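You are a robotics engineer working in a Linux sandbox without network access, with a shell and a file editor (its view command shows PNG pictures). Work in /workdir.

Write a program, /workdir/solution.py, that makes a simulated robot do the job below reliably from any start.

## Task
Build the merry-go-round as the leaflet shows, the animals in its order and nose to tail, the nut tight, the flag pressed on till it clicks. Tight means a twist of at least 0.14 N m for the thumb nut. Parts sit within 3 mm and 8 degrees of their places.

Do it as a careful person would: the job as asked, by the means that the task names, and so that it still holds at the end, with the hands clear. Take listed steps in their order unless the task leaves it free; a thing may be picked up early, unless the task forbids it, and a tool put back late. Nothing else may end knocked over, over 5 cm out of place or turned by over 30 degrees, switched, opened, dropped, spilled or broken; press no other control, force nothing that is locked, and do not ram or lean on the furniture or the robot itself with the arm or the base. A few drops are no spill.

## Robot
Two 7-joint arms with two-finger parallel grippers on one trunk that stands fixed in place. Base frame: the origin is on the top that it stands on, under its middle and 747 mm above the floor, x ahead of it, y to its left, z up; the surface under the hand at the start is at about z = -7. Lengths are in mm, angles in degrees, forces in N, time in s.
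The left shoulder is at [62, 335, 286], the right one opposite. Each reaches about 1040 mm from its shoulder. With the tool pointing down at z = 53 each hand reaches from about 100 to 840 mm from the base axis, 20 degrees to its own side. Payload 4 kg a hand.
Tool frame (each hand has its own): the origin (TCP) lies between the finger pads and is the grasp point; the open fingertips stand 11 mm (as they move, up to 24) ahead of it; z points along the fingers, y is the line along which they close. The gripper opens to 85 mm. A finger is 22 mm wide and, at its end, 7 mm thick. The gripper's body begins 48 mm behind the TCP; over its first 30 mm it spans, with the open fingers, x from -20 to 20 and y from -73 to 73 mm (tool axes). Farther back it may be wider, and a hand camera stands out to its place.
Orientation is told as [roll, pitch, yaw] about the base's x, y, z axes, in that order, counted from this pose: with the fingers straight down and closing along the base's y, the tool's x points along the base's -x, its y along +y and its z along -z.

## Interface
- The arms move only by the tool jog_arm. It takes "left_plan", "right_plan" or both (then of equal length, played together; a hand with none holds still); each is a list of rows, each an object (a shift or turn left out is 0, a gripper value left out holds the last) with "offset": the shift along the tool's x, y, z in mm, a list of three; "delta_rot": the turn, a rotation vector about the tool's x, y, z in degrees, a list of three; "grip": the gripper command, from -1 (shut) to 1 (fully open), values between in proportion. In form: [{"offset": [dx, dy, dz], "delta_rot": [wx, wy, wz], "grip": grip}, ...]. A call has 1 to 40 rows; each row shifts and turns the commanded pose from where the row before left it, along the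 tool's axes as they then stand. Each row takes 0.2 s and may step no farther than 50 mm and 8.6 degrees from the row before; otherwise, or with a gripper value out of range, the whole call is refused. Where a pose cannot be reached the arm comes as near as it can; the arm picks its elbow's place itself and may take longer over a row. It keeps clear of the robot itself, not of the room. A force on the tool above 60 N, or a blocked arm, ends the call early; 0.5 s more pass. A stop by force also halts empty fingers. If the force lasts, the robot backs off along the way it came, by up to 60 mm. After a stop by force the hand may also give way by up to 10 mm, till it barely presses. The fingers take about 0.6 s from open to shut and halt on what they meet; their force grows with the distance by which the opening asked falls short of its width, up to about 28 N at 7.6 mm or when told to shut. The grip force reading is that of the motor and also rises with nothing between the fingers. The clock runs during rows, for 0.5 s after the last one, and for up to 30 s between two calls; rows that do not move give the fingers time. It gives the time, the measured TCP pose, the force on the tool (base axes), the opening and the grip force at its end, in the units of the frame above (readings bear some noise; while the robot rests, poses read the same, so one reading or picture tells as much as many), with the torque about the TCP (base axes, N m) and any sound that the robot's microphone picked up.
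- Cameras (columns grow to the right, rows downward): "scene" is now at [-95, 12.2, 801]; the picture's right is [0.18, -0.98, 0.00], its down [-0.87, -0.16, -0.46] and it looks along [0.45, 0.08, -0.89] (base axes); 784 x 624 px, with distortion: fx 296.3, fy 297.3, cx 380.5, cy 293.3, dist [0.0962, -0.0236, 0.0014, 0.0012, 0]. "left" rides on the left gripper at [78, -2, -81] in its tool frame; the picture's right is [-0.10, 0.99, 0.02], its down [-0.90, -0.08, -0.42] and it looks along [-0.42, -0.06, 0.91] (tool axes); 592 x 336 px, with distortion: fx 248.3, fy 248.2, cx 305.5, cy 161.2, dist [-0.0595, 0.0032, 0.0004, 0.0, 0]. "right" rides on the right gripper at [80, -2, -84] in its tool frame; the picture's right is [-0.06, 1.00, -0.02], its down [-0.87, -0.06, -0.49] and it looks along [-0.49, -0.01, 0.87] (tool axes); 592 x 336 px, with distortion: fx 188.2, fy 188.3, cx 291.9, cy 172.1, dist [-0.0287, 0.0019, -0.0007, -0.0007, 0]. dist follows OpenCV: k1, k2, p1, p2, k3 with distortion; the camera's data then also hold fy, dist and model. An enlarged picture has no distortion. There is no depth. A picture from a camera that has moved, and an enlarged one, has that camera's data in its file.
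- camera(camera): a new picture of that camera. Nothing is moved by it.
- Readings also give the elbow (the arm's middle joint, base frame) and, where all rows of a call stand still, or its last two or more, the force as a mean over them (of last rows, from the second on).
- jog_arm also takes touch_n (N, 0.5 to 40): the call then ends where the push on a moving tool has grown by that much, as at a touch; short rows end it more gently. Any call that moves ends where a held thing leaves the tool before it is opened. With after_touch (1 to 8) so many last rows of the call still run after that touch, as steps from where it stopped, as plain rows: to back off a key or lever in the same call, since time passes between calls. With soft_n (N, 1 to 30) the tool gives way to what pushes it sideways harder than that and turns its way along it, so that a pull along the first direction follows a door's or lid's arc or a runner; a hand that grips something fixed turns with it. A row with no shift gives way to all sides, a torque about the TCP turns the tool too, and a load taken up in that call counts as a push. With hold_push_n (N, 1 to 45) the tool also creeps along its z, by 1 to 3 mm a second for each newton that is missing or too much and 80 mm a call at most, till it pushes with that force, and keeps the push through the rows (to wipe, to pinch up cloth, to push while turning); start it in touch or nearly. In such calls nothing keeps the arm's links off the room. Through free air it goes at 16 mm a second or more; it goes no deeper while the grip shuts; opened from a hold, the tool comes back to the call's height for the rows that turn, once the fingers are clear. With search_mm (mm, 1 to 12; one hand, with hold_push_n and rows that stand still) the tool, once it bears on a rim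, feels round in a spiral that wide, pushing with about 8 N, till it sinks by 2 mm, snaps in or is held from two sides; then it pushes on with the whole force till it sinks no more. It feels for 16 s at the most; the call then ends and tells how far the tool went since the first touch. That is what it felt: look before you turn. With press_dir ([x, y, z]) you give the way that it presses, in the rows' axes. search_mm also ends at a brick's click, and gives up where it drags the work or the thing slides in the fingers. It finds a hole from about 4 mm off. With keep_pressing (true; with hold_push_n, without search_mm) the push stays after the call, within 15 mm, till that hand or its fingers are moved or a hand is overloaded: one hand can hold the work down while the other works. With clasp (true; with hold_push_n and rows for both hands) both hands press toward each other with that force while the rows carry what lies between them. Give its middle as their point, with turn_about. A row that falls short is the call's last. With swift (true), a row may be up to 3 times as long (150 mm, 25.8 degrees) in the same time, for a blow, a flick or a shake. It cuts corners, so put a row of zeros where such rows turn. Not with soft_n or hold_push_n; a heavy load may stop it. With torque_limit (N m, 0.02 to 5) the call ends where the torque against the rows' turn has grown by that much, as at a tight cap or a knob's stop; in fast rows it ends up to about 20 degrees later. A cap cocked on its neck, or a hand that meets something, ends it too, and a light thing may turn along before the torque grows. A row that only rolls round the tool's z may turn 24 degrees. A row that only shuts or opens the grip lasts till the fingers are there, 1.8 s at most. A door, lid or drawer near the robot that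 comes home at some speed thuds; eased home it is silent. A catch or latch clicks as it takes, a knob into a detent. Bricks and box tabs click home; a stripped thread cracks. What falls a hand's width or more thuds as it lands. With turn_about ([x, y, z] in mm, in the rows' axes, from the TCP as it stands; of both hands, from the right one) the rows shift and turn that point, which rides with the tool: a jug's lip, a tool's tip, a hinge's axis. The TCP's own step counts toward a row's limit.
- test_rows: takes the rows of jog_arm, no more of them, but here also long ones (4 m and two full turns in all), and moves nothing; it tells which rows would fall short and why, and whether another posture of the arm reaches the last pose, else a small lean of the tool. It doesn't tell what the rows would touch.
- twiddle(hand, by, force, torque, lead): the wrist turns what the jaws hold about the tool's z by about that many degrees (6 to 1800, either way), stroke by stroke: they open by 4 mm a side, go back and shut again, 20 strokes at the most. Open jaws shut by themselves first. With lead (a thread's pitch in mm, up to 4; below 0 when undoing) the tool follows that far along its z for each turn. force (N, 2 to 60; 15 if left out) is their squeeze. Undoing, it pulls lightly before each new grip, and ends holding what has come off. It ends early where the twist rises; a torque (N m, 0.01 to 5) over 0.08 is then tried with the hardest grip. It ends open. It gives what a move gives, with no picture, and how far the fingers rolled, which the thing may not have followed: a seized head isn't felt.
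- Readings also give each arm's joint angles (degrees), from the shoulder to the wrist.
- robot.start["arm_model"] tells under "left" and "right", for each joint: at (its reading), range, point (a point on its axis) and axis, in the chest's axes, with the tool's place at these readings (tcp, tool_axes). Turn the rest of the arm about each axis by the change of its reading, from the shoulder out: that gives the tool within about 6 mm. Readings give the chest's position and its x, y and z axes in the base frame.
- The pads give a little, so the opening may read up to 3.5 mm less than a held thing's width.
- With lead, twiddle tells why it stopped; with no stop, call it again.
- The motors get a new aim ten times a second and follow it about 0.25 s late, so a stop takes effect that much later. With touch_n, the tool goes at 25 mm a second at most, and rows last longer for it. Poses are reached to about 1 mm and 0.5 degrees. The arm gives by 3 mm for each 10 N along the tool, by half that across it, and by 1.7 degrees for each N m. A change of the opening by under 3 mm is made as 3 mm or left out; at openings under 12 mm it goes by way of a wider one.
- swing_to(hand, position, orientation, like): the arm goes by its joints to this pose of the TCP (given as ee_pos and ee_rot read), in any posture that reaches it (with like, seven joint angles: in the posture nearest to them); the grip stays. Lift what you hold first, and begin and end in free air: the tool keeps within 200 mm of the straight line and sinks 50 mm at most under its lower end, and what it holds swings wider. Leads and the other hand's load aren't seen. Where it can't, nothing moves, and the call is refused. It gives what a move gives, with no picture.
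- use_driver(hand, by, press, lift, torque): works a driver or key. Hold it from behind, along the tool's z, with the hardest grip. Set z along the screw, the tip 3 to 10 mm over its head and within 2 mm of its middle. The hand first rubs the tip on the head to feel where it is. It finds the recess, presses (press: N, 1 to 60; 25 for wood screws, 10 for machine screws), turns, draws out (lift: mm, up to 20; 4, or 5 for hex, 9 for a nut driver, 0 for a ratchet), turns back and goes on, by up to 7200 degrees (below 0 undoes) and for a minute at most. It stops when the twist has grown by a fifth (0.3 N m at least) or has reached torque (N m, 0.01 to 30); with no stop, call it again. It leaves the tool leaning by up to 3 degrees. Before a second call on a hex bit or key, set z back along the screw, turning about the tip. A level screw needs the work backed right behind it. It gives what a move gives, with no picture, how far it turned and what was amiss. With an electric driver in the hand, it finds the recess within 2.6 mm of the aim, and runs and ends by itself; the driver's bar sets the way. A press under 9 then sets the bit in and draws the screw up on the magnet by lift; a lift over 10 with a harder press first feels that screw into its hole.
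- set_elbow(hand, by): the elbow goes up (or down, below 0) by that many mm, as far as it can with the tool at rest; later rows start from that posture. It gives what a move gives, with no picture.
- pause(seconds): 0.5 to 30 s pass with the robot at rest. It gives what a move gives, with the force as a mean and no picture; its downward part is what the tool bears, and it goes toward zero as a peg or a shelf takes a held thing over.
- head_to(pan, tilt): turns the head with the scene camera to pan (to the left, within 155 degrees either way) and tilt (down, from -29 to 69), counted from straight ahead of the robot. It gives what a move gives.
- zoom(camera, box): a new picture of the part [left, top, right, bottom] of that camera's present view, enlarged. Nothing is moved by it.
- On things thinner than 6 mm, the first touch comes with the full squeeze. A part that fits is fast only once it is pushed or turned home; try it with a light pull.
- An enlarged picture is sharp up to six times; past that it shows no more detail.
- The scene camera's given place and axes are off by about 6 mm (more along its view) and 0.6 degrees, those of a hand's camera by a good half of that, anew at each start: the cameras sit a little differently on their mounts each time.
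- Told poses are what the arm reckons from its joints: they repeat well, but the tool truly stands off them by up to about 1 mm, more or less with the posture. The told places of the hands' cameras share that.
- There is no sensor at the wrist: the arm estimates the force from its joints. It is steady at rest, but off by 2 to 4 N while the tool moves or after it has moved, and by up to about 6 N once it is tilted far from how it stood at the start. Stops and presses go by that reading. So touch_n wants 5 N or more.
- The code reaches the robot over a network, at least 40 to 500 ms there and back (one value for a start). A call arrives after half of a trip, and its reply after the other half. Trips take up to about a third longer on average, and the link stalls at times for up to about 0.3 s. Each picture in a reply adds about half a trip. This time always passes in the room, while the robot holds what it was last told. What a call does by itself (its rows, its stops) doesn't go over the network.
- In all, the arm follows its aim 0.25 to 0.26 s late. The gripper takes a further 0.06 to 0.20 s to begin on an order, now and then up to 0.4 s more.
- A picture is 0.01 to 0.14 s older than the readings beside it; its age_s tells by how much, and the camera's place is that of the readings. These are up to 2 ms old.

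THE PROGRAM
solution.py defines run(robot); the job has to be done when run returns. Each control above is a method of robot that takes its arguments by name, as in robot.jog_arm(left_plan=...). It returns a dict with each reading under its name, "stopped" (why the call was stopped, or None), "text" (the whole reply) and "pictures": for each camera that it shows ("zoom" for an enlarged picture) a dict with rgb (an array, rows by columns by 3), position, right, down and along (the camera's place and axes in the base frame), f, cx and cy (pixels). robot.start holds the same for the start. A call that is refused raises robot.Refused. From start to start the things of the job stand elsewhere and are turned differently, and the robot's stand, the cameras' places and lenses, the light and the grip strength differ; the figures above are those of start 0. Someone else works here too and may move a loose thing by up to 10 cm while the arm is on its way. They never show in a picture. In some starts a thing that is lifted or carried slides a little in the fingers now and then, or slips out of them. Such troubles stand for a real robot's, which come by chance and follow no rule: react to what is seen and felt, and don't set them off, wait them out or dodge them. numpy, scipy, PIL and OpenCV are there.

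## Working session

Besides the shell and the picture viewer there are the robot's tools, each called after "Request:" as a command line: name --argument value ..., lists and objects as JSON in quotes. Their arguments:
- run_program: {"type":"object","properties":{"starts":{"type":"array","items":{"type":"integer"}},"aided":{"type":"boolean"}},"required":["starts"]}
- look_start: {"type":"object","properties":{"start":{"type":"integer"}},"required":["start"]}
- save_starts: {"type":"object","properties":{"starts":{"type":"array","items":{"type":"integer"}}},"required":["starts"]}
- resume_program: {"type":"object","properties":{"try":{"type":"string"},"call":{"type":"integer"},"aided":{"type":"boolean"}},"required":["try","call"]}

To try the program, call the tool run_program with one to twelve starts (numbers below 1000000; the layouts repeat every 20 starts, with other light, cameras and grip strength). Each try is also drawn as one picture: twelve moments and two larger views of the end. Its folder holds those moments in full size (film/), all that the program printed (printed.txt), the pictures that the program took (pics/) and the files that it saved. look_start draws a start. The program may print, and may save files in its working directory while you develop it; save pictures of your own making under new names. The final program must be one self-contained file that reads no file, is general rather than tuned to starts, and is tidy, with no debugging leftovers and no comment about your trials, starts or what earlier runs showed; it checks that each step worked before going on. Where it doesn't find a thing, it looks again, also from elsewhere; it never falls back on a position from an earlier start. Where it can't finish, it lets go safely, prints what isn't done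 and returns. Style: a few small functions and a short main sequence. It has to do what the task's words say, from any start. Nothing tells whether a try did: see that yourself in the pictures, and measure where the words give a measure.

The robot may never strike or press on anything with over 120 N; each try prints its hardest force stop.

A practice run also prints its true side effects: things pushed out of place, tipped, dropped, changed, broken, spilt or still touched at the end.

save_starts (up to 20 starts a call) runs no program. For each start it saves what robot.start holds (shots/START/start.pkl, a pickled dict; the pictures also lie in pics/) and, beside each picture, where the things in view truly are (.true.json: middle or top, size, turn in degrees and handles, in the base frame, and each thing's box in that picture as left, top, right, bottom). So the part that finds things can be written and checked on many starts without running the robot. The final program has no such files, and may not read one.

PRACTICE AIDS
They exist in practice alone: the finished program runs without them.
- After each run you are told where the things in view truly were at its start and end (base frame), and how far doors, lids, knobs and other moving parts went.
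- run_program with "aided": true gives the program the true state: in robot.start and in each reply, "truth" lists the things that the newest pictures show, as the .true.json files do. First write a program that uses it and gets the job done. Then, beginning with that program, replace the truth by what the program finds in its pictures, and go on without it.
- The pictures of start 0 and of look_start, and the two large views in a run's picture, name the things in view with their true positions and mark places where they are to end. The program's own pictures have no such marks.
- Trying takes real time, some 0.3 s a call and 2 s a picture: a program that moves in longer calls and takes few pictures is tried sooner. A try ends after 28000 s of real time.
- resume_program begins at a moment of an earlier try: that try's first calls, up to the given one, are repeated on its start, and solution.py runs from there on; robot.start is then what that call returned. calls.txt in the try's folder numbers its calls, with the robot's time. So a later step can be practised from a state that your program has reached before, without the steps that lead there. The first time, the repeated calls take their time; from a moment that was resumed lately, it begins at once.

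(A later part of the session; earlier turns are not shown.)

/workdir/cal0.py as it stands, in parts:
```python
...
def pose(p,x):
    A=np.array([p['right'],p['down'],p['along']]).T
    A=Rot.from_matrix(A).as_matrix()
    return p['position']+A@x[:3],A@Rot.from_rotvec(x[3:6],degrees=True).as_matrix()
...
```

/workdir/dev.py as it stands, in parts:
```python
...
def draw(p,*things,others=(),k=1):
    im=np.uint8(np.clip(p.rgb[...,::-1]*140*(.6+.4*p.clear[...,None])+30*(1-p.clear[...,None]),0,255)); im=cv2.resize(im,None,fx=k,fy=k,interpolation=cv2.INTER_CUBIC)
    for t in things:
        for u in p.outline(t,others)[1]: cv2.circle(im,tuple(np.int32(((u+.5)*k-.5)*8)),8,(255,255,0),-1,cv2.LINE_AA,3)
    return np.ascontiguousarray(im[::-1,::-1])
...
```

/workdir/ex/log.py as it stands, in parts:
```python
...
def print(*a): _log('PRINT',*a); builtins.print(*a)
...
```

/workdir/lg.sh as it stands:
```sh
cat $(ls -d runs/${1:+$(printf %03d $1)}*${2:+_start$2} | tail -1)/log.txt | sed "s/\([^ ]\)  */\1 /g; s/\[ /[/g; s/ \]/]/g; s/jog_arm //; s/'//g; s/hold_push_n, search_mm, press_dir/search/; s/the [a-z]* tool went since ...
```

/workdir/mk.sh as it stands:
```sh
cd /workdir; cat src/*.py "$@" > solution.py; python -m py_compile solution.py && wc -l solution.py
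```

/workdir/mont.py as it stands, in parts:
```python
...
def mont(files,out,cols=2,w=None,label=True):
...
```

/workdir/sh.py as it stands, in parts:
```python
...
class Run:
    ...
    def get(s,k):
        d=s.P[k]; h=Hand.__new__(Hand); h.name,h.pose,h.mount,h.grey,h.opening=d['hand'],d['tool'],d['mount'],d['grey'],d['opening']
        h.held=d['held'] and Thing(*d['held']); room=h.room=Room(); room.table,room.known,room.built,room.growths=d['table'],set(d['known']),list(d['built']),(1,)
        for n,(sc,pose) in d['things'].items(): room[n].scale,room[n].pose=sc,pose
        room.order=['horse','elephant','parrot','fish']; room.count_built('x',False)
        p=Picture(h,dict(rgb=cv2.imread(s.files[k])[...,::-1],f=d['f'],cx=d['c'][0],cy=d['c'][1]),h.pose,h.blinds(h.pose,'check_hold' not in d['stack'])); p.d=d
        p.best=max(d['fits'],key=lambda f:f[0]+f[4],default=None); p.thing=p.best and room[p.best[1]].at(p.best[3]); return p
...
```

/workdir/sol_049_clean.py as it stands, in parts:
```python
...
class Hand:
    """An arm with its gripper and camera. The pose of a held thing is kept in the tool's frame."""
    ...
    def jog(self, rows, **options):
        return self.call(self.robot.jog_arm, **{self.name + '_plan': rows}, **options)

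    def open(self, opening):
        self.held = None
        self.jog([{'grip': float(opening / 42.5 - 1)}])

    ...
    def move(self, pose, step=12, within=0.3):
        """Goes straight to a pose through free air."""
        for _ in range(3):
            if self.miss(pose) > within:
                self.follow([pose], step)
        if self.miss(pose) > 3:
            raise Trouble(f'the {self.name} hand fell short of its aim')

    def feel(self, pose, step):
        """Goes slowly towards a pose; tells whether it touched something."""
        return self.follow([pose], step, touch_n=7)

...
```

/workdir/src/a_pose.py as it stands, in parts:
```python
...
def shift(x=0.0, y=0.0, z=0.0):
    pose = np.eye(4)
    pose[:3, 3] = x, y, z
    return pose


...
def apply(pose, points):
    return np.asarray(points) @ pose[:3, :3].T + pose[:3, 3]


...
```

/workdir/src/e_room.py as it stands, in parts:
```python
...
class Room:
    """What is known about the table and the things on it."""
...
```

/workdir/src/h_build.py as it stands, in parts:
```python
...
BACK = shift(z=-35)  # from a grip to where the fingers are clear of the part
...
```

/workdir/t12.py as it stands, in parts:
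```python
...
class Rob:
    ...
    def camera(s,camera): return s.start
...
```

```bash
cd /workdir; bash lg.sh 51 72 > /tmp/l72; wc -l /tmp/l72; grep -n "note_clutter\|take_stock" /tmp/l72; awk '/is_seated roof True/{f=1} f' /tmp/l72 | head -70 | cut -c1-190
```

```text
456 /tmp/l72
3:142 note_clutter [array([443., 182., 814., 649]), None, None]
9:417 note_clutter [array([443., 182., 814., 649]), array([509., -421., 884., -170]), None, None]
202:1794 take_stock [base, collar, deck, column, elephant, parrot, fish, horse]
236:2038 take_stock [base, collar, deck, column, horse, elephant, parrot, fish, roof]
272:2652 take_stock [base, collar, deck, column, horse, elephant, parrot, fish, roof]
279:2736 take_stock [base, collar, deck, column, horse, elephant, parrot, fish, roof]
286:2822 take_stock [base, collar, deck, column, horse, elephant, parrot, fish, roof]
294:2918 take_stock [base, collar, deck, column, horse, elephant, parrot, fish, roof]
307:3031 take_stock [base, collar, deck, column, horse, elephant, parrot, fish, roof]
314:3127 take_stock [base, collar, deck, column, horse, elephant, parrot, fish, roof]
367:3383 take_stock [base, collar, deck, column, horse, elephant, parrot, fish, roof]
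375:3468 take_stock [base, collar, deck, column, horse, elephant, parrot, fish, roof]
394:3603 take_stock [base, collar, deck, column, horse, elephant, parrot, fish, roof]
2011 is_seated roof True [-1 1.1 -0.5 0 0 0]
2038 locate roof p203 0.95 [280.5 69.5 120.9] y0 t0.0
2038 take_stock [base, collar, deck, column, horse, elephant, parrot, fish, roof]
2148 locate nut p236 0.76 [366 -357.6 2.1] y-97 t0.0
2148 is_seated nut False [85.5 -427.1 -143 0 0 0]
2171 glance nut False p237 0.20 d[0 0 0] y-96.6
2171 pick TROUBLE the nut is no longer where it was
2171 PRINT Trying again: the nut is no longer where it was.
2238 locate nut p252 0.73 [366.3 -357.7 2.1] y73 t0.0
2238 is_seated nut False [85.8 -427.2 -143 0 0 0]
2284 glance nut True p253 0.70 d[-0.2 0.2 -0.1] y73.1
2291 #962 [touch_n] [365.6 -357.4 37.7] F [0.6 0.6 2.1] w 0.0 
2294 #963 [touch_n] [365.6 -357.3 34.4] F [0.4 1 1.8] w 0.0 : TOUCH
2296 #964 [hold_push_n, press_dir] [363.6 -385.4 34.4] F [-0.8 3.7 5.7] w 0.0 
2298 stroke nut right (180, 7) (180, 7) 2
2298 drag nut True (179, 7)
2383 locate nut p270 0.64 [364.4 -383.2 1.7] y101 t0.0
2383 is_seated nut False [83.9 -452.7 -143.4 0 0 0]
2424 glance nut True p271 0.69 d[-0.2 0.6 0.5] y100.6
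2432 #1014 [touch_n] [364.9 -383.3 38.5] F [-0.7 0.4 1.5] w 0.0 
2434 #1015 [touch_n] [364.2 -383.2 35.2] F [-1.4 0.4 2.3] w 0.0 : TOUCH
2436 #1016 [hold_push_n, press_dir] [363.1 -411.4 35.1] F [0.1 4.1 6.4] w 0.0 
2439 stroke nut right (-160, 14) (-160, 14) 2
2439 drag nut True (-159, 14)
2475 locate nut p279 0.77 [362.9 -407.7 2] y155 t0.0
2475 is_seated nut False [82.4 -477.2 -143.1 0 0 0]
2509 glance nut True p280 0.66 d[-0.3 0.1 -0.1] y154.9
2516 #1045 [touch_n] [361.1 -408.5 38.1] F [0.3 0.4 1] w 0.0 
2519 #1046 [touch_n] [361.7 -408.3 34.5] F [0.5 -0.2 1.3] w 0.0 : TOUCH
2522 #1047 [hold_push_n, press_dir] [358.6 -436.4 34.5] F [0.1 3.5 5.6] w 0.0 
2524 stroke nut right (-160, 7) (-160, 7) 2
2524 drag nut True (-159, 7)
2591 locate nut p300 0.84 [361.1 -429.1 2] y-97 t0.0
2591 is_seated nut False [80.6 -498.5 -143.1 0 0 0]
2616 glance nut False p301 0.22 d[0 0 0] y-97.0
2616 pick TROUBLE the nut is no longer where it was
2616 PRINT Trying again: the nut is no longer where it was.
2652 locate roof p305 0.98 [280.3 69.7 121.2] y0 t0.0
2652 take_stock [base, collar, deck, column, horse, elephant, parrot, fish, roof]
2678 locate nut p309 0.88 [361.2 -429.1 2.5] y94 t0.0
2678 is_seated nut False [80.8 -498.7 -142.9 0 0 0]
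2703 glance nut False p310 0.21 d[0 0 0] y93.7
2703 pick TROUBLE the nut is no longer where it was
2703 PRINT Trying again: the nut is no longer where it was.
2736 locate roof p314 0.94 [280.3 69.5 120.9] y0 t0.0
2736 take_stock [base, collar, deck, column, horse, elephant, parrot, fish, roof]
2765 locate nut p318 0.78 [362.3 -429 3.5] y-118 t0.0
2765 is_seated nut False [81.9 -498.5 -141.6 0 0 0]
2788 glance nut False p319 0.17 d[0 0 0] y-117.5
2788 pick TROUBLE the nut is no longer where it was
2788 PRINT Trying again: the nut is no longer where it was.
2822 locate roof p323 0.94 [280.9 69.8 121.5] y0 t0.0
2822 take_stock [base, collar, deck, column, horse, elephant, parrot, fish, roof]
2849 locate nut p327 0.80 [361.2 -429.3 2.2] y85 t0.0
2849 is_seated nut False [80.4 -499.1 -143.5 0 0 0]
2882 glance nut True p328 0.91 d[0.4 0.9 -0.3] y84.6
2889 #1222 [touch_n] [363.8 -417.7 48.2] F [-0.4 0 3.1] w 43.9 : TOUCH
2889 pick TROUBLE the fingers met something on their way to the nut
2889 PRINT Trying again: the fingers met something on their way to the nut.
2918 locate roof p332 0.96 [280.9 69.5 121.1] y0 t0.0
2918 take_stock [base, collar, deck, column, horse, elephant, parrot, fish, roof]
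2940 locate nut p336 0.79 [361.2 -429.3 2.8] y97 t0.0
2940 is_seated nut False [80.3 -498.7 -142.4 0 0 0]
2962 glance nut True p337 0.83 d[0.6 1 -0.5] y96.8
2969 #1263 [touch_n] [361.2 -427 22.9] F [-0.6 0.6 1.2] w 36.4 
2970 pick nut (79, -14) w29.2 [-3.8 -0.6 20.5]
2979 #1267 [] [349 77 248.9] F [0.2 0 0.8] w 29.2 stops so far: 1, the hardest at 71 N : the force on the tool passed its limit at 71 N (the readings are from after the stop)
2979 travel TROUBLE the right hand was stopped on its way
2979 place TROUBLE the right hand was stopped on its way
2979 PRINT Trying again: the right hand was stopped on its way.
```

```bash
cd /workdir && awk '/2979 PRINT/{f=1} f' /tmp/l72 | grep -v "take_stock\|is_seated" | head -90 | cut -c1-150 | awk 'NR<22 || !/touch_n|hold_push/'; awk '$1>=1258 && $1<=1272' runs/051_start72/joints.txt; cat sh.py | cut -c1-200
```

```text
2979 PRINT Trying again: the right hand was stopped on its way.
2993 #1272 [touch_n] [361.5 -426.8 23] F [0.1 -0.3 1.4] w 29.2 stops so far: 1, the hardest at 71 N : TOUCH
2993 lower nut True (79, -14) short -0.1
3031 locate roof p341 0.95 [156.8 242.8 120] y0 t0.0
3065 locate nut p347 0.93 [361.5 -428.6 2.5] y-150 t0.0
3085 glance nut False p348 0.14 d[0 0 0] y-149.5
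3085 pick TROUBLE the nut is no longer where it was
3085 PRINT Trying again: the nut is no longer where it was.
3127 locate roof p352 0.97 [157 242.6 130.1] y-4 t2.3
3166 locate nut p361 0.89 [338 -337.3 2.2] y-93 t0.0
3184 glance nut True p362 0.91 d[0.2 -0.8 -0.3] y-92.7
3191 #1368 [touch_n] [341.3 -335.6 23.4] F [0.8 0.6 0.7] w 44.8 stops so far: 1, the hardest at 71 N
3193 pick nut (-139, 29) w29.5 [5.9 -0.2 20.9]
3204 glance roof True p363 0.92 d[1.1 -1 0] y-40.0
3210 check_hold p364 own0.89 both0.83>0.85/2/10 fix0.91[-0.6 0.5 0.2] d[-0.3 0.4 0.6 0.5 0 0] [158 242.8 195.6] y-169 t0.3
3210 glance roof True p367 0.95 d[-0.2 0.1 0] y-40.0
3218 #1385 [touch_n] [160.9 239 212.5] F [1.2 0.3 -1.2] w 29.5 stops so far: 1, the hardest at 71 N
3219 #1386 [touch_n] [161 239.1 209.9] F [1.3 -0.2 -0.9] w 29.5 stops so far: 1, the hardest at 71 N
3220 #1387 [touch_n] [161.1 239.3 207.3] F [0.9 -0.3 -1] w 29.5 stops so far: 1, the hardest at 71 N
3222 #1388 [touch_n] [160.5 239 204.4] F [1.1 -0.3 -0.8] w 29.5 stops so far: 1, the hardest at 71 N
3223 #1389 [touch_n] [160.4 239 202.4] F [1 -0.5 -1.2] w 29.5 stops so far: 1, the hardest at 71 N
3227 lower nut False (144, 29) short -10.9
3233 glance roof True p368 0.68 d[3.4 -5 0] y-40.0
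3239 check_hold p369 own0.90 both0.50>0.51/2/19 fix0.76[-6.7 -10.7 1.6] d[-0.1 0.1 -0.3 -0.3 0.1 0] [161.2 236.7 194.9] y-169 t0.2
3239 glance roof True p372 0.73 d[1.1 1.1 0] y-40.0
3264 #1415 [search] [160.9 239.4 174.9] F [0.8 0.6 -0.5] w 29.2 went: [-4.8, 3.2, -21.4] stops so far: 1, the hardest at 71 N : SANK
3265 lower nut False (144, 30) short -11.3
3271 glance roof True p373 0.69 d[-0.5 -0.5 0] y-40.0
3278 check_hold p374 own0.90 both0.51>0.54/2/19 fix0.78[-4.7 -10.1 0.9] d[-0 -0 0.2 0.2 0.9 0] [161.9 238.4 195.3] y-169 t1.0
3278 glance roof True p377 0.70 d[2.9 -2.6 0] y-40.0
3314 #1439 [search] [167.5 233.2 195.6] F [3.9 -2 7.6] w 29.2 went: [-0.5, 0.5, 0.0] stops so far: 1, the hardest at 71 N
3327 #1442 [search] [160 237.3 174.6] F [0.4 0.5 0.1] w 28.8 went: [-5.8, 4.4, -20.5] stops so far: 1, the hardest at 71 N : SANK
3329 lower nut False (144, 30) short -12.4
3330 place TROUBLE the nut does not go home
3330 PRINT Trying again: the nut does not go home.
3349 lower nut True (-139, 30) short 0.9
3383 locate roof p381 0.97 [156.5 238.4 120.7] y-40 t0.0
3414 locate nut p387 0.90 [339 -338.1 2.5] y-152 t0.0
3429 #1490 [] [369 -341.9 58.2] F [1.1 0.2 -0.4] w 44.5 the right upper arm leant on something, up to 63 N hardest press of base, trunk or arm so far:
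3429 travel TROUBLE the right hand was stopped on its way
3429 pick TROUBLE the right hand was stopped on its way
3429 PRINT Trying again: the right hand was stopped on its way.
3468 locate roof p391 0.96 [157.1 238.6 122.2] y0 t0.0
3504 locate nut p395 0.89 [338.4 -338.1 1.7] y174 t0.0
3522 glance nut True p396 0.95 d[-0.2 -0.1 0.1] y174.1
3530 pick nut (-179, 22) w29.5 [7.2 -0.8 20.3]
3541 glance roof True p397 0.93 d[0.2 -0.2 0] y0.0
3547 check_hold p398 own0.89 both0.89>0.89/2/10 fix0.93[-0.4 0.2 0.2] d[0.1 0.7 0.6 0.2 0.3 0] [156.2 237.6 194.6] y134 t0.6
3547 glance roof True p401 0.95 d[0 0 0] y0.0
3565 lower nut True (140, 23) short -3.1
3568 place roof
3603 locate roof p405 0.97 [156.8 238.4 121.3] y0 t0.0
3629 locate nut p409 0.91 [157.2 238.5 155] y109 t0.0
3629 glance roof True p410 0.94 d[-0.1 0.1 0] y0.0
3637 glance nut True p411 0.87 d[-0.1 1.2 0] y108.8
3707 #1607 twiddle [by, torque, lead] [156.8 238.8 172.8] F [1.7 -0.2 -0.1] w 44.5 hardest press of base, trunk or arm so far: 62 N stops so far: 2, t
3770 #1608 twiddle [by, torque, lead] [157 239.1 170.6] F [1.5 0.3 0.3] w 43.9 hardest press of base, trunk or arm so far: 62 N stops so far: 2, the h
3833 #1609 twiddle [by, torque, lead] [156.7 238.5 169.8] F [1.9 0.5 0.4] w 43.9 hardest press of base, trunk or arm so far: 62 N stops so far: 2, the
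1258 2961 r set 0 [ 362 -419   58] [   8   29   15  130   15   23 -108] [ 267 -304  651]
1260 2963 r jog 1 [ 362 -418   57] [   9   29   16  130   15   22 -109] [ 269 -300  650]
1261 2964 r jog 1 [ 364 -418   57] [   9   29   16  130   15   22 -109] [ 268 -300  649]
1262 2966 r jog 1 [ 363 -419   58] [   8   29   15  130   15   23 -108] [ 267 -304  650]
1263 2968 r jog 9 [ 361 -427   22] [   8   35   17  131   15   15 -109] [ 307 -299  624]
1264 2970 r jog 1 [ 361 -426   23] [   8   35   17  131   15   15 -109] [ 306 -299  625]
1265 2972 r jog 5 [ 361 -426   84] [   7   25   15  129   16   27 -108] [ 241 -310  665]
1266 2976 r jog 12 [ 459 -164  146] [  38   29    4  102   19   52 -116] [ 225 -207  652]
1267 2979 r jog 12 [349  77 248] [  59   31   -6   77   18   76 -116] [ 174 -145  646]
1268 2982 r jog 12 [ 470 -250  132] [  29   28    8  108   19   46 -114] [ 239 -234  655]
1269 2985 r jog 9 [ 361 -427   73] [   7   26   15  130   17   25 -109] [ 251 -311  660]
1270 2987 r jog 3 [ 361 -426   42] [   7   32   15  131   17   19 -110] [ 285 -305  641]
1271 2988 r jog 1 [ 361 -426   43] [   7   32   15  131   17   19 -110] [ 284 -306  641]
1272 2993 r jog 26 [ 361 -426   23] [   7   35   16  131   17   15 -110] [ 305 -300  625]
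from dev import *
class Run:
    def __init__(s,a,b):
        s.dir=sorted(glob.glob(f'/workdir/runs/{int(a):03d}_start{b}'))[-1]; s.P=pickle.load(open(s.dir+'/log.pkl','rb'))
        s.files=sorted(glob.glob(s.dir+'/pics/*zoom*.png'),key=lambda f:int(f.split('/')[-1].split('_')[0]))
    def get(s,k):
        d=s.P[k]; h=Hand.__new__(Hand); h.name,h.pose,h.mount,h.grey,h.opening=d['hand'],d['tool'],d['mount'],d['grey'],d['opening']
        h.held=d['held'] and Thing(*d['held']); room=h.room=Room(); room.table,room.known,room.built,room.growths=d['table'],set(d['known']),list(d['built']),(1,)
        for n,(sc,pose) in d['things'].items(): room[n].scale,room[n].pose=sc,pose
        room.order=['horse','elephant','parrot','fish']; room.count_built('x',False)
        p=Picture(h,dict(rgb=cv2.imread(s.files[k])[...,::-1],f=d['f'],cx=d['c'][0],cy=d['c'][1]),h.pose,h.blinds(h.pose,'check_hold' not in d['stack'])); p.d=d
        p.best=max(d['fits'],key=lambda f:f[0]+f[4],default=None); p.thing=p.best and room[p.best[1]].at(p.best[3]); return p
if __name__=='__main__':
    ims=[]; cols=int(sys.argv[1])
    for a in sys.argv[2:]:
        if ':' in a: r=Run(*a.split(':')); continue
        p=r.get(int(a)); im=draw(p,*([p.thing] if p.best else []),others=p.hand.room.others(p.best[1]) if p.best else [])
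        cv2.putText(im,f"{a} {p.d['stack'][-1]} {p.best[1]} {p.best[0]:.2f}" if p.best else a,(3,20),0,.7,(0,0,255),2); ims.append(im)
    mont(ims,'v/a.png',cols,min(592,1260//cols))
```

View /workdir/runs/051_start72/film.png

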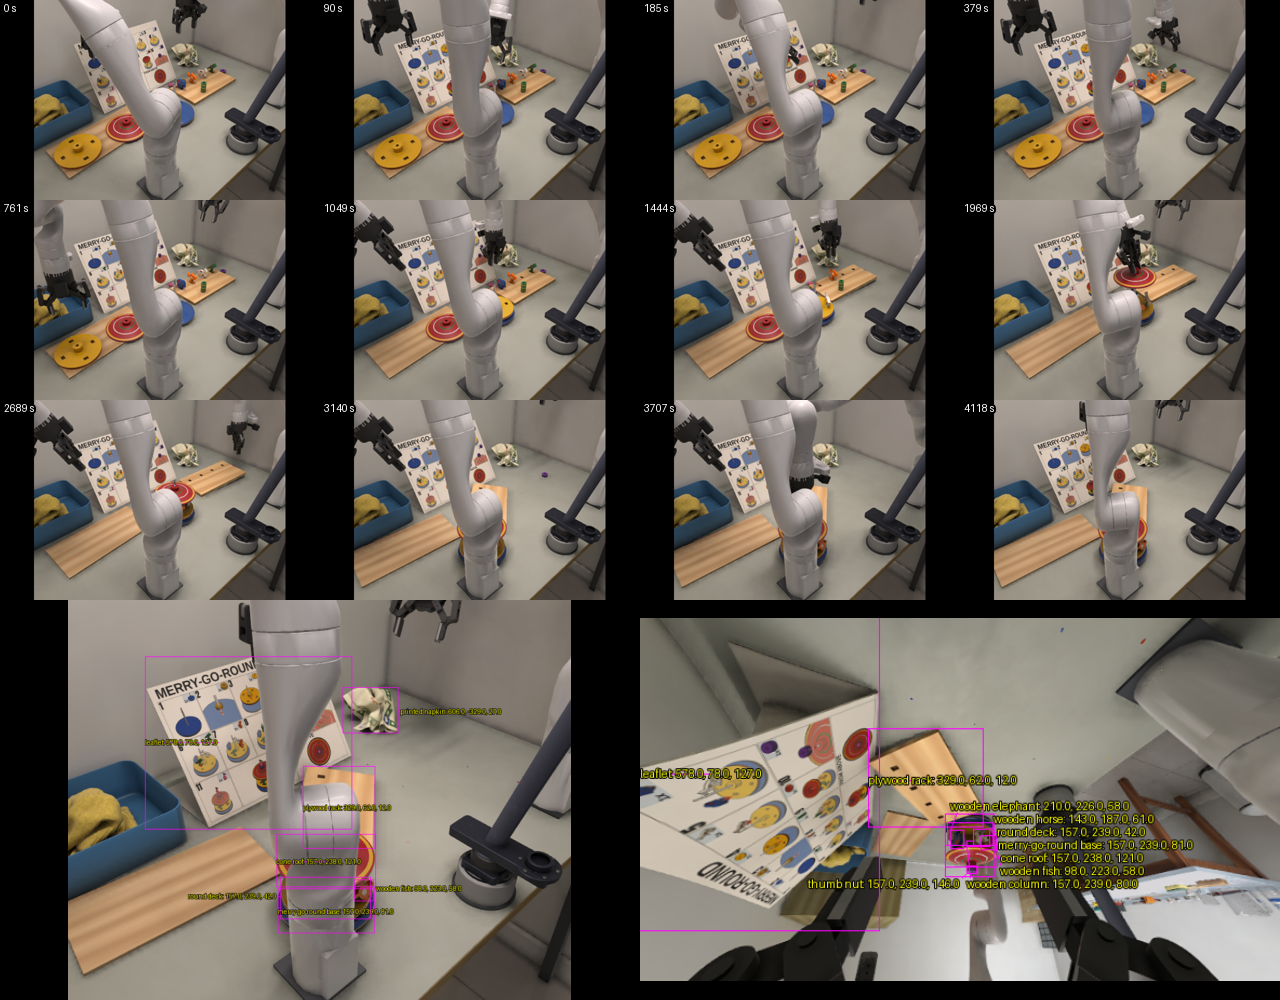

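```bash
cd /workdir && X='set_elbow' bash lg.sh 51 72 > /tmp/f72; grep " rack " /tmp/f72 | cut -c1-110 | head -30; awk '$1>=2038 && $1<=2148' /tmp/f72 | cut -c1-100 | head -14; python sh.py 5 51:72 204 205 236 237 253 301 310 319 328 337
```

```text
250 spot r rack p34 0.90 [351.2 -187.3 2] y1 t0.0
564 glance rack True p71 0.97 d[-1.1 -0.4 0] y1.1
572 glance rack True p75 0.00 d[0 0 0] y1.1
2180 spot r rack p239 0.95 [357.7 -196.8 2] y-4 t0.0
2304 spot r rack p255 0.97 [357.3 -221.3 2] y-5 t0.0
2445 spot r rack p273 0.98 [357 -245.4 2] y-5 t0.0
2530 spot r rack p282 0.97 [356 -264.9 2] y-6 t0.0
2662 spot r rack p307 0.98 [357 -264.6 2] y-6 t0.0
2746 spot r rack p316 0.98 [356.9 -264.6 2] y-6 t0.0
2833 spot r rack p325 0.98 [356.6 -265 2] y-6 t0.0
2927 spot r rack p334 0.98 [356.7 -264.7 2] y-6 t0.0
3041 spot r rack p343 0.69 [336.2 64.7 2] y40 t0.0
3140 spot r rack p354 0.60 NO
3145 spot r rack p356 0.62 [328.2 54.3 2] y40 t0.0
3394 spot r rack p383 0.67 [339.6 61.2 2] y40 t0.0
3480 spot r rack p393 0.69 [335.7 67.9 2] y40 t0.0
3614 spot r rack p407 0.72 [335.9 68.1 2] y40 t0.0
2038 look roof (-100, 0) p203 0.97 [280.5 69.9 121.8] y-4 t0.3
2038 locate roof p203 0.95 [280.5 69.5 120.9] y0 t0.0
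2038 take_stock [base, collar, deck, column, horse, elephant, parrot, fish, roof]
2045 spot r nut p207 0.00 NO
2054 spot l nut p212 0.83 NO
2072 spot r nut p218 0.83 [368.5 -360.8 7.3] y95 t17.4
2089 look nut (139, 15) p219 0.77 [366.4 -358 2.6] y1 t0.3
2097 spot r nut p223 0.00 NO
2106 spot l nut p229 0.85 NO
2124 spot r nut p235 0.85 [368.4 -360.9 6.4] y96 t16.7
2148 look nut (40, 0) p236 0.74 [366 -357.6 2.1] y-0 t0.2
2148 locate nut p236 0.76 [366 -357.6 2.1] y-97 t0.0
2148 is_seated nut False [85.5 -427.1 -143 0 0 0]
```

View /workdir/v/a.png

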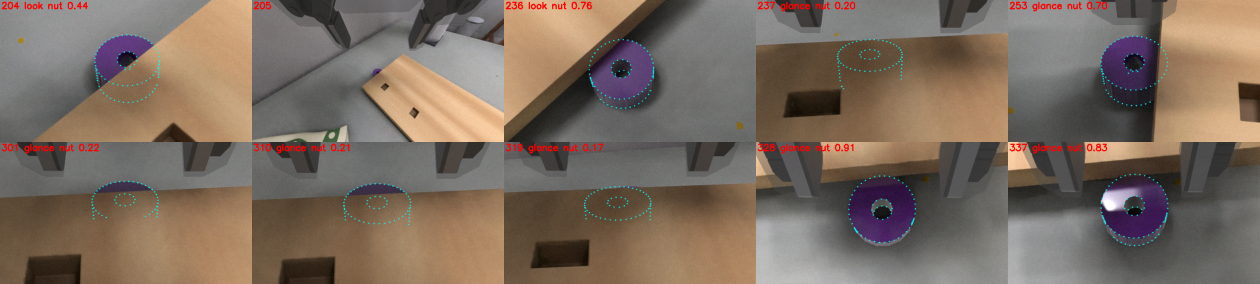

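```bash
cd /workdir && grep -B3 -A1 " pick \(horse\|elephant\|parrot\|fish\|column\)" /tmp/l72 | cut -c1-120; python - <<'E'
from sh import *
r=Run(51,72); o=[]
for d in r.P[100:204]:
    T=d['tool']@d['mount']; q=apply(inv(T),np.array([366,-350,5.])); u=q[:2]/q[2]*d['f']+d['c']
    if q[2]>0 and 10<u[0]<580 and 10<u[1]<326: o.append((d['k'],int(d['t']),d['stack'][-1]))
print(o); ims=[]
for k,t,s in o[:20]:
    p=r.get(k); im=draw(p,p.hand.room['rack']); cv2.putText(im,f'{k} {t}',(3,30),0,1,(0,0,255),2); ims.append(im)
mont(ims,'v/a.png',4,330)
E
```

```text
912 is_seated horse False [246.7 247.9 -27.1 0 0 -67.9]
949 glance horse True p102 0.84 d[0.3 -0.1 0.2] y-174.9
956 #402 [touch_n] [408.3 -222.1 51.9] F [-1.7 0.8 1.2] w 25.2 
957 pick horse (5, -29) w10.8 [5 -0.6 23.5]
968 glance deck True p103 0.92 d[-0.6 -0.3 0] y72.6
--
1141 locate deck p117 0.89 [279.6 69.2 60.3] y-2 t0.0
1170 glance elephant True p118 0.94 d[0.4 -0.4 -0.3] y-178.9
1177 #491 [touch_n] [408.8 -73.8 50.7] F [-0.7 0.4 1.1] w 25.2 
1178 pick elephant (0, -14) w10.8 [15.3 0.3 24.9]
1186 glance deck True p119 0.78 d[1.1 0.1 0] y-2.2
--
1340 locate deck p131 0.80 [281.6 69.3 60.2] y-120 t0.0
1359 glance parrot True p132 0.90 d[-0.2 -0.5 -0.9] y174.5
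1366 #565 [touch_n] [408.9 -301.3 50.7] F [0.4 0.4 0.8] w 24.8 
1368 pick parrot (-5, -29) w10.8 [3.1 0.6 23.7]
1381 glance deck True p133 0.82 d[-0.4 -0.5 0] y-119.9
--
1451 is_seated fish False [141.5 274.5 -17.5 -11.3 7 -64.4]
1489 glance fish True p143 0.85 d[1.4 -0.2 -0.7] y176.4
1496 #616 [touch_n] [423 -173.2 59.7] F [-0.2 0.1 1] w 24.8 
1498 pick fish (176, 14) w10.8 [-12.8 -0.2 24.2]
1512 glance deck True p144 0.79 d[2 -0.3 0] y-119.6
--
1579 is_seated column False [36.8 -201 -43 0 0 0]
1598 glance column True p154 0.97 d[-0.7 0.5 0.1] y97.4
1606 #670 [touch_n] [322.3 -136.1 66.7] F [-0.8 -0.7 -0.8] w 37.6 
1607 pick column (-40, -36) w23.6 [-11.6 0.5 27.8]
1613 glance deck True p155 0.83 d[-0.3 -1.3 0] y-117.8
[(121, 1195, 'side_views'), (127, 1246, 'look'), (128, 1261, 'look'), (132, 1359, 'glance'), (135, 1389, 'side_views'), (144, 1512, 'glance'), (146, 1521, 'side_views'), (148, 1521, 'glance'), (157, 1623, 'side_views')]
```

View /workdir/v/a.png

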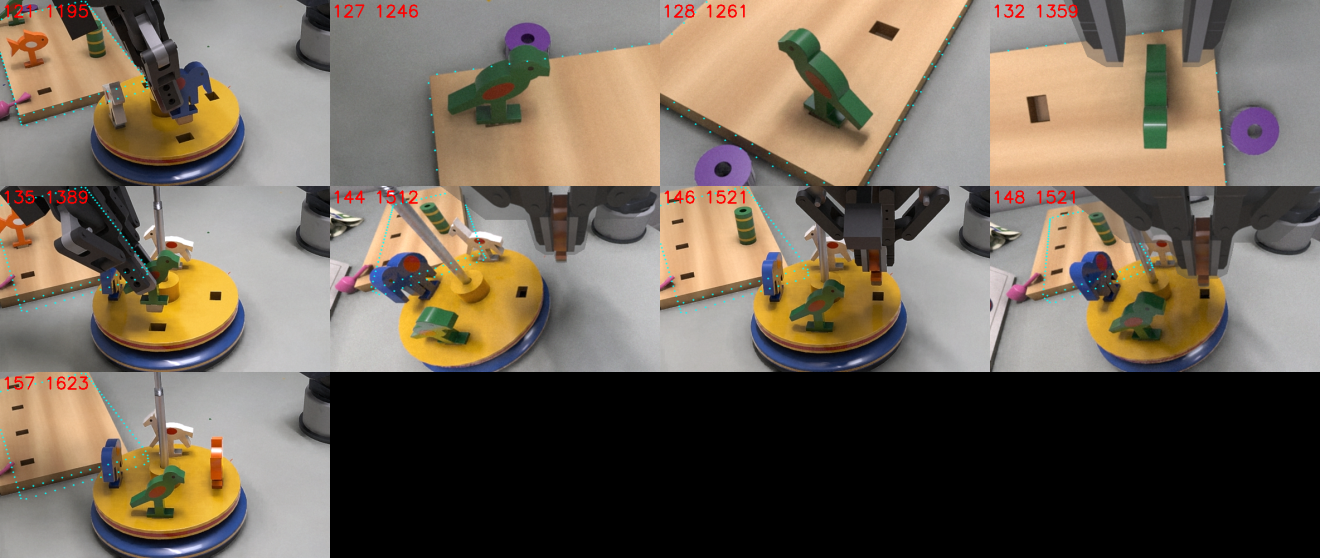

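```bash
cd /workdir && awk '$1>=563 && $1<=571' runs/051_start72/joints.txt; bash lg.sh 51 74 > /tmp/l74; grep "note_clutter" /tmp/l74 | tail -1; awk '/is_seated elephant True/{f=1} f' /tmp/l74 | grep -v "touch_n\|locate deck\|glance deck\|glance rack\|locate \(horse\|elephant\|fish\)\|hold_push\|TROUBLE" | cut -c1-130 | head -75
```

```text
563 1362 r jog 1 [ 426 -302   82] [-10  47 -19  90   8  72 163] [ 362 -389  573]
564 1363 r jog 1 [ 426 -301   81] [ -9  47 -18  90   8  72 163] [ 364 -387  572]
565 1366 r jog 9 [ 408 -301   50] [-12  49 -21  95  11  66 160] [ 371 -403  558]
566 1368 r jog 1 [ 409 -301   51] [-12  49 -21  95  11  66 160] [ 370 -403  560]
567 1371 r jog 9 [ 410 -301  151] [-13  40 -23  91   7  80 161] [ 320 -397  609]
568 1374 r jog 12 [414   6 132] [ 16  47 -25  79  -5  69 122] [ 358 -249  571]
569 1376 r set 0 [413   5 132] [ 19  46 -18  79 -10  70 126] [ 346 -233  579]
570 1377 r jog 4 [371 107 133] [ 29  48 -18  75 -15  67 114] [ 334 -178  567]
571 1379 r set 0 [370 107 134] [ 35  47  -8  75 -22  68 119] [ 315 -157  572]
333 note_clutter [array([375., 172., 822., 629]), array([461., -431., 830., -184]), None, None]
839 is_seated elephant True [0.1 0.1 0.6 0 0 1.8]
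856 locate parrot p112 0.84 [318.2 -90.4 23.5] y1 t0.0
856 is_seated parrot False [-120.4 -74.8 -24.6 0 0 -69]
883 glance parrot True p113 0.88 d[-0.2 0.2 -0.4] y1.3
890 pick parrot (-178, 22) w9.7 [-9.6 -0.5 25.2]
903 check_hold p115 own0.88 both0.88>0.88/1/10 fix0.85[-0.8 -0.1 0.6] d[0.4 0.1 0.3 -1.1 0.5 -0.3] [288.8 49 77.7] y70 t0.9
921 lower parrot True (-109, 22) short -0.5
924 place deck
937 locate parrot p120 0.80 [289.4 49.6 48.7] y71 t0.0
937 is_seated parrot True [0 -0.3 0.5 0 0 -0.9]
959 is_seated fish False [-142.2 234.8 -23.8 -0 -0 -158]
1023 stroke deck right (-120, 0) (75, 0) 13
1068 glance fish True p127 0.88 d[-0.2 -0.2 -0.3] y4.0
1076 pick fish (4, -22) w9.7 [8.5 -0.2 26.1]
1091 check_hold p129 own0.87 both0.83>0.83/2/10 fix0.77[-1.4 -1.8 -0.6] d[-0.1 -0.6 -0.9 -0.5 -0.1 -0.2] [244 17 77.1] y1 t0.5
1110 lower fish True (0, -22) short -1.7
1113 place deck
1127 is_seated fish True [0.1 0.3 1.5 0 0 -0]
1138 locate column p137 0.95 [232.1 -136.4 25.4] y118 t0.0
1138 is_seated column False [-12.5 -200.9 -40.9 0 0 0]
1157 glance column True p138 0.95 d[-0.5 -0.3 -0.4] y117.8
1165 pick column (-19, -36) w20.8 [-11.1 -0.2 27.6]
1178 check_hold p140 own0.96 both0.92>0.93/2/10 fix0.78[-0.4 1.4 1.1] d[0.6 1 -0.3 1.2 -1.1 0.1] [244.2 65.2 183.4] y117 t1.6
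1213 #573 [search] [250.4 60.7 107.5] F [-4.2 -2 0.9] w 19.1 went: [-1.2, -1.5, -61.3]
1215 lower column True (-21, -33) short -0.7
1217 place deck
1230 locate column p145 0.92 [245.2 64.2 66.6] y8 t0.0
1230 is_seated column True [1.4 -0.1 0.4 0 0 0]
1310 locate parrot p159 0.90 [119.5 215.4 -3.9] y-118 t90.8
1375 take_stock [base, collar, deck, column, elephant, fish, horse]
1393 locate parrot p168 0.90 [119 215.8 -4.7] y-118 t90.3
1393 is_seated parrot False [-164.9 -89.7 -33.3 -88.1 23.4 -23.7]
1450 stroke deck right (-20, 0) (-139, 0) 10
1503 glance parrot True p172 0.89 d[0.1 -0.1 -0.7] y-118.0
1508 PRINT Trying again: the fingers met something on their way to the parrot.
1544 locate parrot p176 0.83 [119.7 215.6 -4.3] y-118 t88.9
1544 is_seated parrot False [198.2 -33.6 -33 -69.4 -67 68.6]
1563 glance parrot True p177 0.91 d[-1.6 0.7 -0.1] y-118.1
1571 pick parrot (-63, -28) w17.2 [0.6 -3.6 28.2]
1588 check_hold p179 own0.30 both0.19>0.33/1/18 fix0.70[0.8 0 -0.4] d[-0 -0 -0 -0 -0 0] [276.6 -89.9 39] y-59 t90.2
1605 lower parrot True (-3, -29) short 0.1
1608 place rack
1650 locate parrot p186 0.89 [275.7 -93.2 8.7] y-47 t90.6
1650 is_seated parrot False [-90.7 194.2 -19.5 -21.3 -116.8 115.5]
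1713 stroke deck right (40, 0) (-95, 0) 11
1753 glance parrot True p190 0.88 d[-0.7 0.6 -0.4] y-46.6
1760 pick parrot (-171, 37) w16.8 [-1.2 2.9 30.1]
1783 check_hold p192 own0.50 both0.25>0.42/2/18 fix0.78[-1.9 -1.6 -0.7] d[0 0 0 0 -0 0] [263 20.6 78.4] y23 t0.2
1802 lower parrot False (-67, -54) short 9.1
1809 check_hold p197 own0.40 both0.28>0.30/2/18 fix0.77[-2.1 -1.6 -0.5] d[0 0 0 0 -0 0] [262.5 20.3 77.5] y23 t0.2
1826 lower parrot False (-66, -54) short 8.2
1840 check_hold p202 own0.47 both0.29>0.33/2/18 fix0.78[-0.8 -1.5 -0.2] d[0 0 0 0 -0 0] [262.3 20.9 77.7] y24 t0.2
1857 lower parrot False (-66, -54) short 7.7
1864 check_hold p207 own0.33 both0.22>0.29/2/18 fix0.78[-1.8 -1.7 -0.6] d[0 0 0 0 -0 0] [261.9 20.2 78] y24 t0.3
1883 lower parrot False (-66, -54) short 8.4
1895 check_hold p212 own0.19 both0.22>0.28/2/18 fix0.78[-1.5 -1.7 -0.6] d[0 0 0 0 -0 0] [263.8 21.5 78.3] y24 t0.2
1902 PRINT Trying again: the parrot slipped out of the fingers.
1974 locate parrot p233 0.81 [276.3 33.3 40.1] y-179 t77.4
2024 take_stock [base, collar, deck, column]
2052 is_seated horse True [0.6 0 0.4 0 0 1]
2077 is_seated elephant True [0.4 -0.2 0.9 0 0 0.2]
2111 locate parrot p253 0.74 [276.3 33.2 40.3] y-179 t76.6
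2111 is_seated parrot False [7 -11.5 7.8 36.2 99.1 132.5]
2162 glance parrot True p257 0.91 d[-0.2 -0.4 0.3] y-179.5
2170 pick parrot (-55, -62) w17.2 [-14.6 -3 15.5]
2194 PRINT Trying again: the parrot slipped out of the fingers.
2248 locate parrot p268 0.89 [252.8 -125.3 8.7] y17 t90.4
2312 take_stock [base, collar, deck, column, elephant, fish, horse]
2334 locate parrot p278 0.86 [253.4 -125.5 9] y17 t90.0
2334 is_seated parrot False [-65.3 -110.2 -18.6 89.9 -5.2 -5.4]
2351 glance parrot True p279 0.84 d[-0.7 -0.2 -0.3] y17.0
2358 pick parrot (-37, -50) w17.2 [-1 2.5 30.7]
2374 check_hold p281 own0.32 both0.26>0.32/1/18 fix0.79[-0.5 0.2 0] d[0 0 0 0 -0 0] [324.7 -290.4 52.6] y2 t0.4
2389 lower parrot False (-88, 40) short 10.0
2398 check_hold p286 own0.31 both0.25>0.32/1/18 fix0.79[-0.6 0.2 0] d[0 0 0 0 -0 0] [324.2 -290.7 52.6] y2 t0.2
```

```bash
cd /workdir && awk '$1>=937 && $1<=1070' /tmp/l74 | cut -c1-150; python sh.py 5 51:74 120 121 124 125 126 128 130 135 139 141 144 145 146 147 148; awk '$2>=995 && $2<=1035' runs/051_start74/joints.txt
```

```text
937 locate parrot p120 0.80 [289.4 49.6 48.7] y71 t0.0
937 glance deck True p121 0.82 d[-0.3 -0.2 0] y162.0
937 is_seated parrot True [0 -0.3 0.5 0 0 -0.9]
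959 locate fish p123 0.85 [321 -157 23.9] y4 t0.0
959 is_seated fish False [-142.2 234.8 -23.8 -0 -0 -158]
998 glance deck True p124 0.80 d[-0 -0.2 0] y161.9
1006 #471 [touch_n] [217.6 115 56.3] F [-1.1 -2.3 0.1] w 0.0 
1009 #472 [touch_n] [218.5 115.2 49.6] F [-1.2 0 1.5] w 0.0 : TOUCH
1018 #473 [hold_push_n, press_dir] [299 46.6 49.6] F [0.3 3.3 5.5] w 0.0 
1021 #474 [hold_push_n, press_dir] [284.3 23.2 49.4] F [1.4 1.9 4.5] w 0.0 
1023 stroke deck right (-120, 0) (75, 0) 13
1048 locate deck p126 0.83 [244.1 64.3 48.2] y1 t0.0
1068 glance fish True p127 0.88 d[-0.2 -0.2 -0.3] y4.0
465 995 r jog 12 [219 116 191] [ 62  29 -11  90   6  60 -16] [ 159 -151  653]
466 997 r jog 9 [217 116  92] [ 63  37 -10  98   8  45 -18] [ 177 -105  622]
468 1001 r jog 1 [218 114  92] [ 62  37 -10  98   8  45 -17] [ 181 -107  620]
469 1002 r jog 1 [218 116  92] [ 63  37 -10  97   9  45 -18] [ 177 -103  621]
470 1003 r jog 1 [218 116  92] [ 63  37 -10  98   8  45 -18] [ 178 -106  622]
471 1006 r jog 9 [217 115  56] [ 64  40  -9  99   9  40 -18] [184 -86 604]
472 1009 r jog 15 [218 115  49] [ 64  41  -9 100  10  39 -18] [187 -83 602]
473 1018 r jog 40 [299  46  49] [  75   40   26  107  -27   38 -110] [135 -66 606]
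474 1020 r jog 8 [284  23  49] [  80   39   33  112  -35   37 -129] [112 -65 607]
475 1021 r jog 2 [281  21  66] [  82   37   35  112  -32   40 -131] [103 -73 617]
476 1022 r jog 1 [285  23  68] [  81   37   35  111  -32   41 -131] [104 -74 617]
477 1027 r jog 5 [284  23 129] [  85   31   40  108  -26   49 -137] [  84 -108  643]
478 1029 r jog 6 [290  25 151] [  73   27   30  105  -24   54 -107] [ 122 -139  656]
479 1030 r set 0 [290  25 151] [  64   26   16  104  -17   51 -114] [ 147 -160  660]
480 1032 r jog 6 [295  34 182] [ 52  24   7 100 -19  57 -81] [ 172 -192  667]
481 1033 r jog 2 [297  37 189] [ 50  24   5 100 -20  58 -74] [ 177 -198  667]
```

View /workdir/v/a.png

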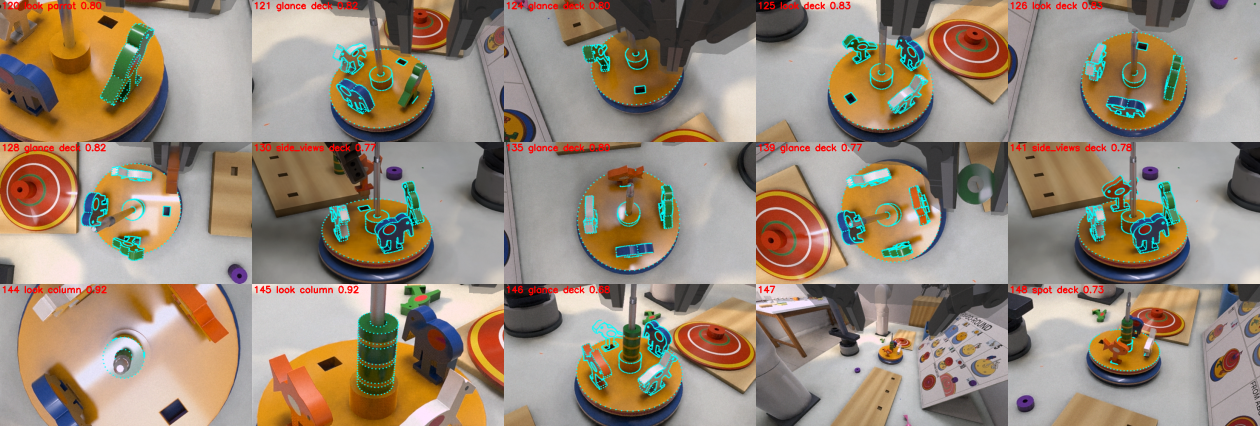

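```bash
cd /workdir; awk '$1>=1178 && $1<=1230' runs/051_start74/log.txt | sed 's/  */ /g' | cut -c1-330; awk '$2>=1170 && $2<=1230' runs/051_start74/joints.txt | sed 's/  */ /g'; grep -c heard runs/051_start74/log.txt; ls runs/051_start74/film; python sh.py 3 51:74 141 142 143
```

```text
1178 check_hold p140 own0.96 both0.92>0.93/2/10 fix0.78[-0.4 1.4 1.1] d[ 0.6 1. -0.3 1.2 -1.1 0.1] [244.2 65.2 183.4] y117 t1.6
1178 glance deck True p143 0.79 d[ 0.3 -1.4 0. ] y0.2
1188 #565 jog_arm ['touch_n'] [251.1 61.3 210.9] F [0.1 1.1 0.5] w 20.8 
1189 #566 jog_arm ['touch_n'] [250.8 61.2 208.8] F [-0.6 -1.5 -0.3] w 20.8 
1190 #567 jog_arm ['touch_n'] [251.1 61.6 205.8] F [-0.1 -0.6 0.2] w 20.8 
1191 #568 jog_arm ['touch_n'] [251. 61.6 203.4] F [ 0.1 -0.9 -0.8] w 20.8 
1192 #569 jog_arm ['touch_n'] [251.1 61.8 201.3] F [-0.4 -2.1 0.4] w 20.8 
1193 #570 jog_arm ['touch_n'] [251.4 62. 198.6] F [ 0.2 -2.2 0.2] w 20.8 
1197 #571 jog_arm ['touch_n'] [251.1 62. 168.8] F [ 0.3 -0.8 -0.2] w 20.4 stopped in row 15 (right hand): TOUCH
1199 #572 jog_arm ['hold_push_n', 'press_dir'] [251.4 62.2 168.6] F [-0.5 -2.7 7.2] w 20.8 
1213 #573 jog_arm ['hold_push_n', 'search_mm', 'press_dir'] [250.4 60.7 107.5] F [-4.2 -2. 0.9] w 19.1 the right tool went since the first touch: [-1.2, -1.5, -61.3]
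1215 #574 jog_arm ['touch_n'] [250.2 61.1 94.9] F [-1.8 -1.6 1.1] w 19.1 stopped in row 7 (right hand): TOUCH
1215 lower column True (-21, -33) short -0.7
1217 place deck
1220 look column (-39, -27) p144 0.93 [245.3 64.9 66.3] y1 t1.5
1230 look column (139, 30) p145 0.94 [244.1 65. 65.4] y-2 t2.7
1230 locate column p145 0.92 [245.2 64.2 66.6] y8 t0.0
1230 glance deck True p146 0.68 d[-0.6 0.5 0. ] y1.8
1230 is_seated column True [ 1.4 -0.1 0.4 0. 0. 0. ]
553 1170 r jog 7 [251 -46 223] [ 20 26 -15 102 -23 75 135] [ 234 -272 664]
555 1175 r jog 5 [250 61 227] [ 31 33 -18 89 -23 75 122] [ 260 -217 638]
556 1176 r jog 2 [251 63 212] [ 30 34 -18 90 -23 72 123] [ 267 -213 633]
558 1178 l jog 1 [354 363 296] [ 2 16 38 100 -25 93 -27] [180 331 688]
562 1184 r jog 1 [250 61 214] [ 31 33 -17 90 -22 72 122] [ 260 -214 637]
563 1186 r jog 1 [250 62 213] [ 31 33 -17 91 -23 71 122] [ 260 -214 637]
564 1187 r jog 1 [252 61 213] [ 31 33 -17 91 -23 72 122] [ 260 -215 637]
565 1188 r jog 1 [251 61 210] [ 31 33 -17 91 -23 71 122] [ 261 -214 637]
566 1189 r jog 1 [250 61 208] [ 31 33 -17 91 -23 71 122] [ 261 -213 636]
567 1190 r jog 1 [251 61 205] [ 32 33 -16 91 -23 71 123] [ 259 -209 635]
568 1191 r jog 1 [251 61 203] [ 32 34 -16 91 -23 70 123] [ 261 -208 635]
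569 1192 r jog 1 [251 61 201] [ 32 34 -16 92 -23 70 124] [ 261 -209 633]
570 1193 r jog 1 [251 62 198] [ 32 34 -16 92 -23 70 124] [ 263 -208 633]
571 1196 r jog 40 [251 62 168] [ 32 36 -16 94 -23 65 125] [ 276 -201 623]
572 1198 r jog 6 [251 62 168] [ 32 37 -16 94 -23 66 126] [ 278 -201 622]
573 1212 r jog 3 [250 60 107] [ 31 41 -18 100 -23 53 129] [ 300 -191 603]
574 1214 r jog 10 [250 61 94] [ 31 42 -18 100 -23 51 129] [ 307 -188 596]
575 1216 r jog 1 [250 61 95] [ 30 42 -18 101 -24 51 130] [ 306 -190 597]
576 1217 r jog 3 [267 52 124] [ 28 40 -18 98 -22 56 129] [ 299 -205 609]
577 1219 r jog 4 [277 20 238] [ 27 21 -14 100 -23 64 109] [ 198 -264 677]
579 1222 r jog 6 [283 24 222] [ 34 23 -5 101 -28 64 73] [ 200 -242 673]
580 1224 r jog 6 [290 27 206] [ 38 25 2 101 -32 64 37] [ 204 -222 666]
581 1226 r jog 6 [297 29 191] [ 44 27 11 101 -36 65 1] [ 205 -196 658]
582 1228 r jog 6 [303 29 173] [ 48 30 18 102 -41 66 -34] [ 206 -174 648]
583 1229 r jog 2 [305 30 168] [ 50 31 22 102 -43 67 -46] [ 205 -160 642]
0
00_0s.png
01_84s.png
02_176s.png
03_291s.png
04_569s.png
05_902s.png
06_1238s.png
07_1690s.png
08_2304s.png
09_2690s.png
10_3143s.png
11_3567s.png
```

View /workdir/v/a.png

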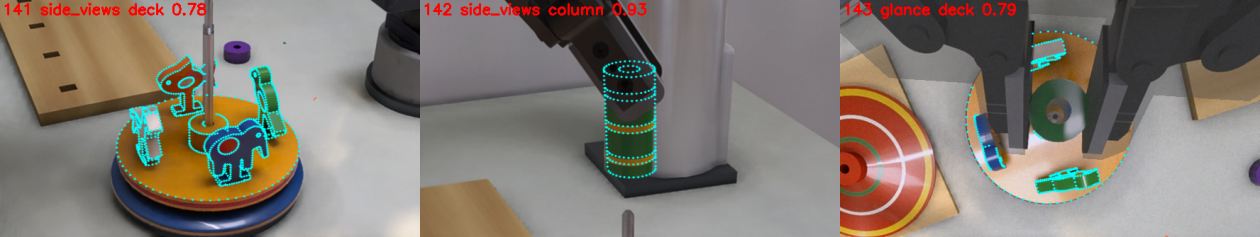

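```bash
cd /workdir && cat > ex/probe.py <<'E'

def run(robot):
    room = Room()
    L, R = Hand(robot, room, 'left'), Hand(robot, room, 'right')
    def show(tag, r=None):
        T = {t['name'].split()[-1]: t for t in robot.camera(camera='left')['truth']}
        print(tag, R.pose[:3, 3].round(1), R.opening, {n: (T[n]['centre'], T[n]['yaw'], T[n]['tilt']) for n in ('base', 'deck', 'parrot', 'column') if n in T})
    show('start')
    R.jog([{}] * 3, hold_push_n=8, search_mm=4, press_dir=R.down); show('search')
    R.feel(shift(z=82 - R.pose[2, 3]) @ R.pose, 2.5); show('feel')
    R.open(34); show('open')
    R.move(R.pose @ BACK, within=2); show('back')
E
bash mk.sh ex/probe.py; sed -n 570,576p runs/051_start74/calls.txt
```

```text
1601 solution.py
570 1193.1 s jog_arm
571 1196.9 s jog_arm
572 1198.9 s jog_arm
573 1212.6 s jog_arm
574 1214.8 s jog_arm
575 1216.0 s jog_arm
576 1217.4 s jog_arm
```

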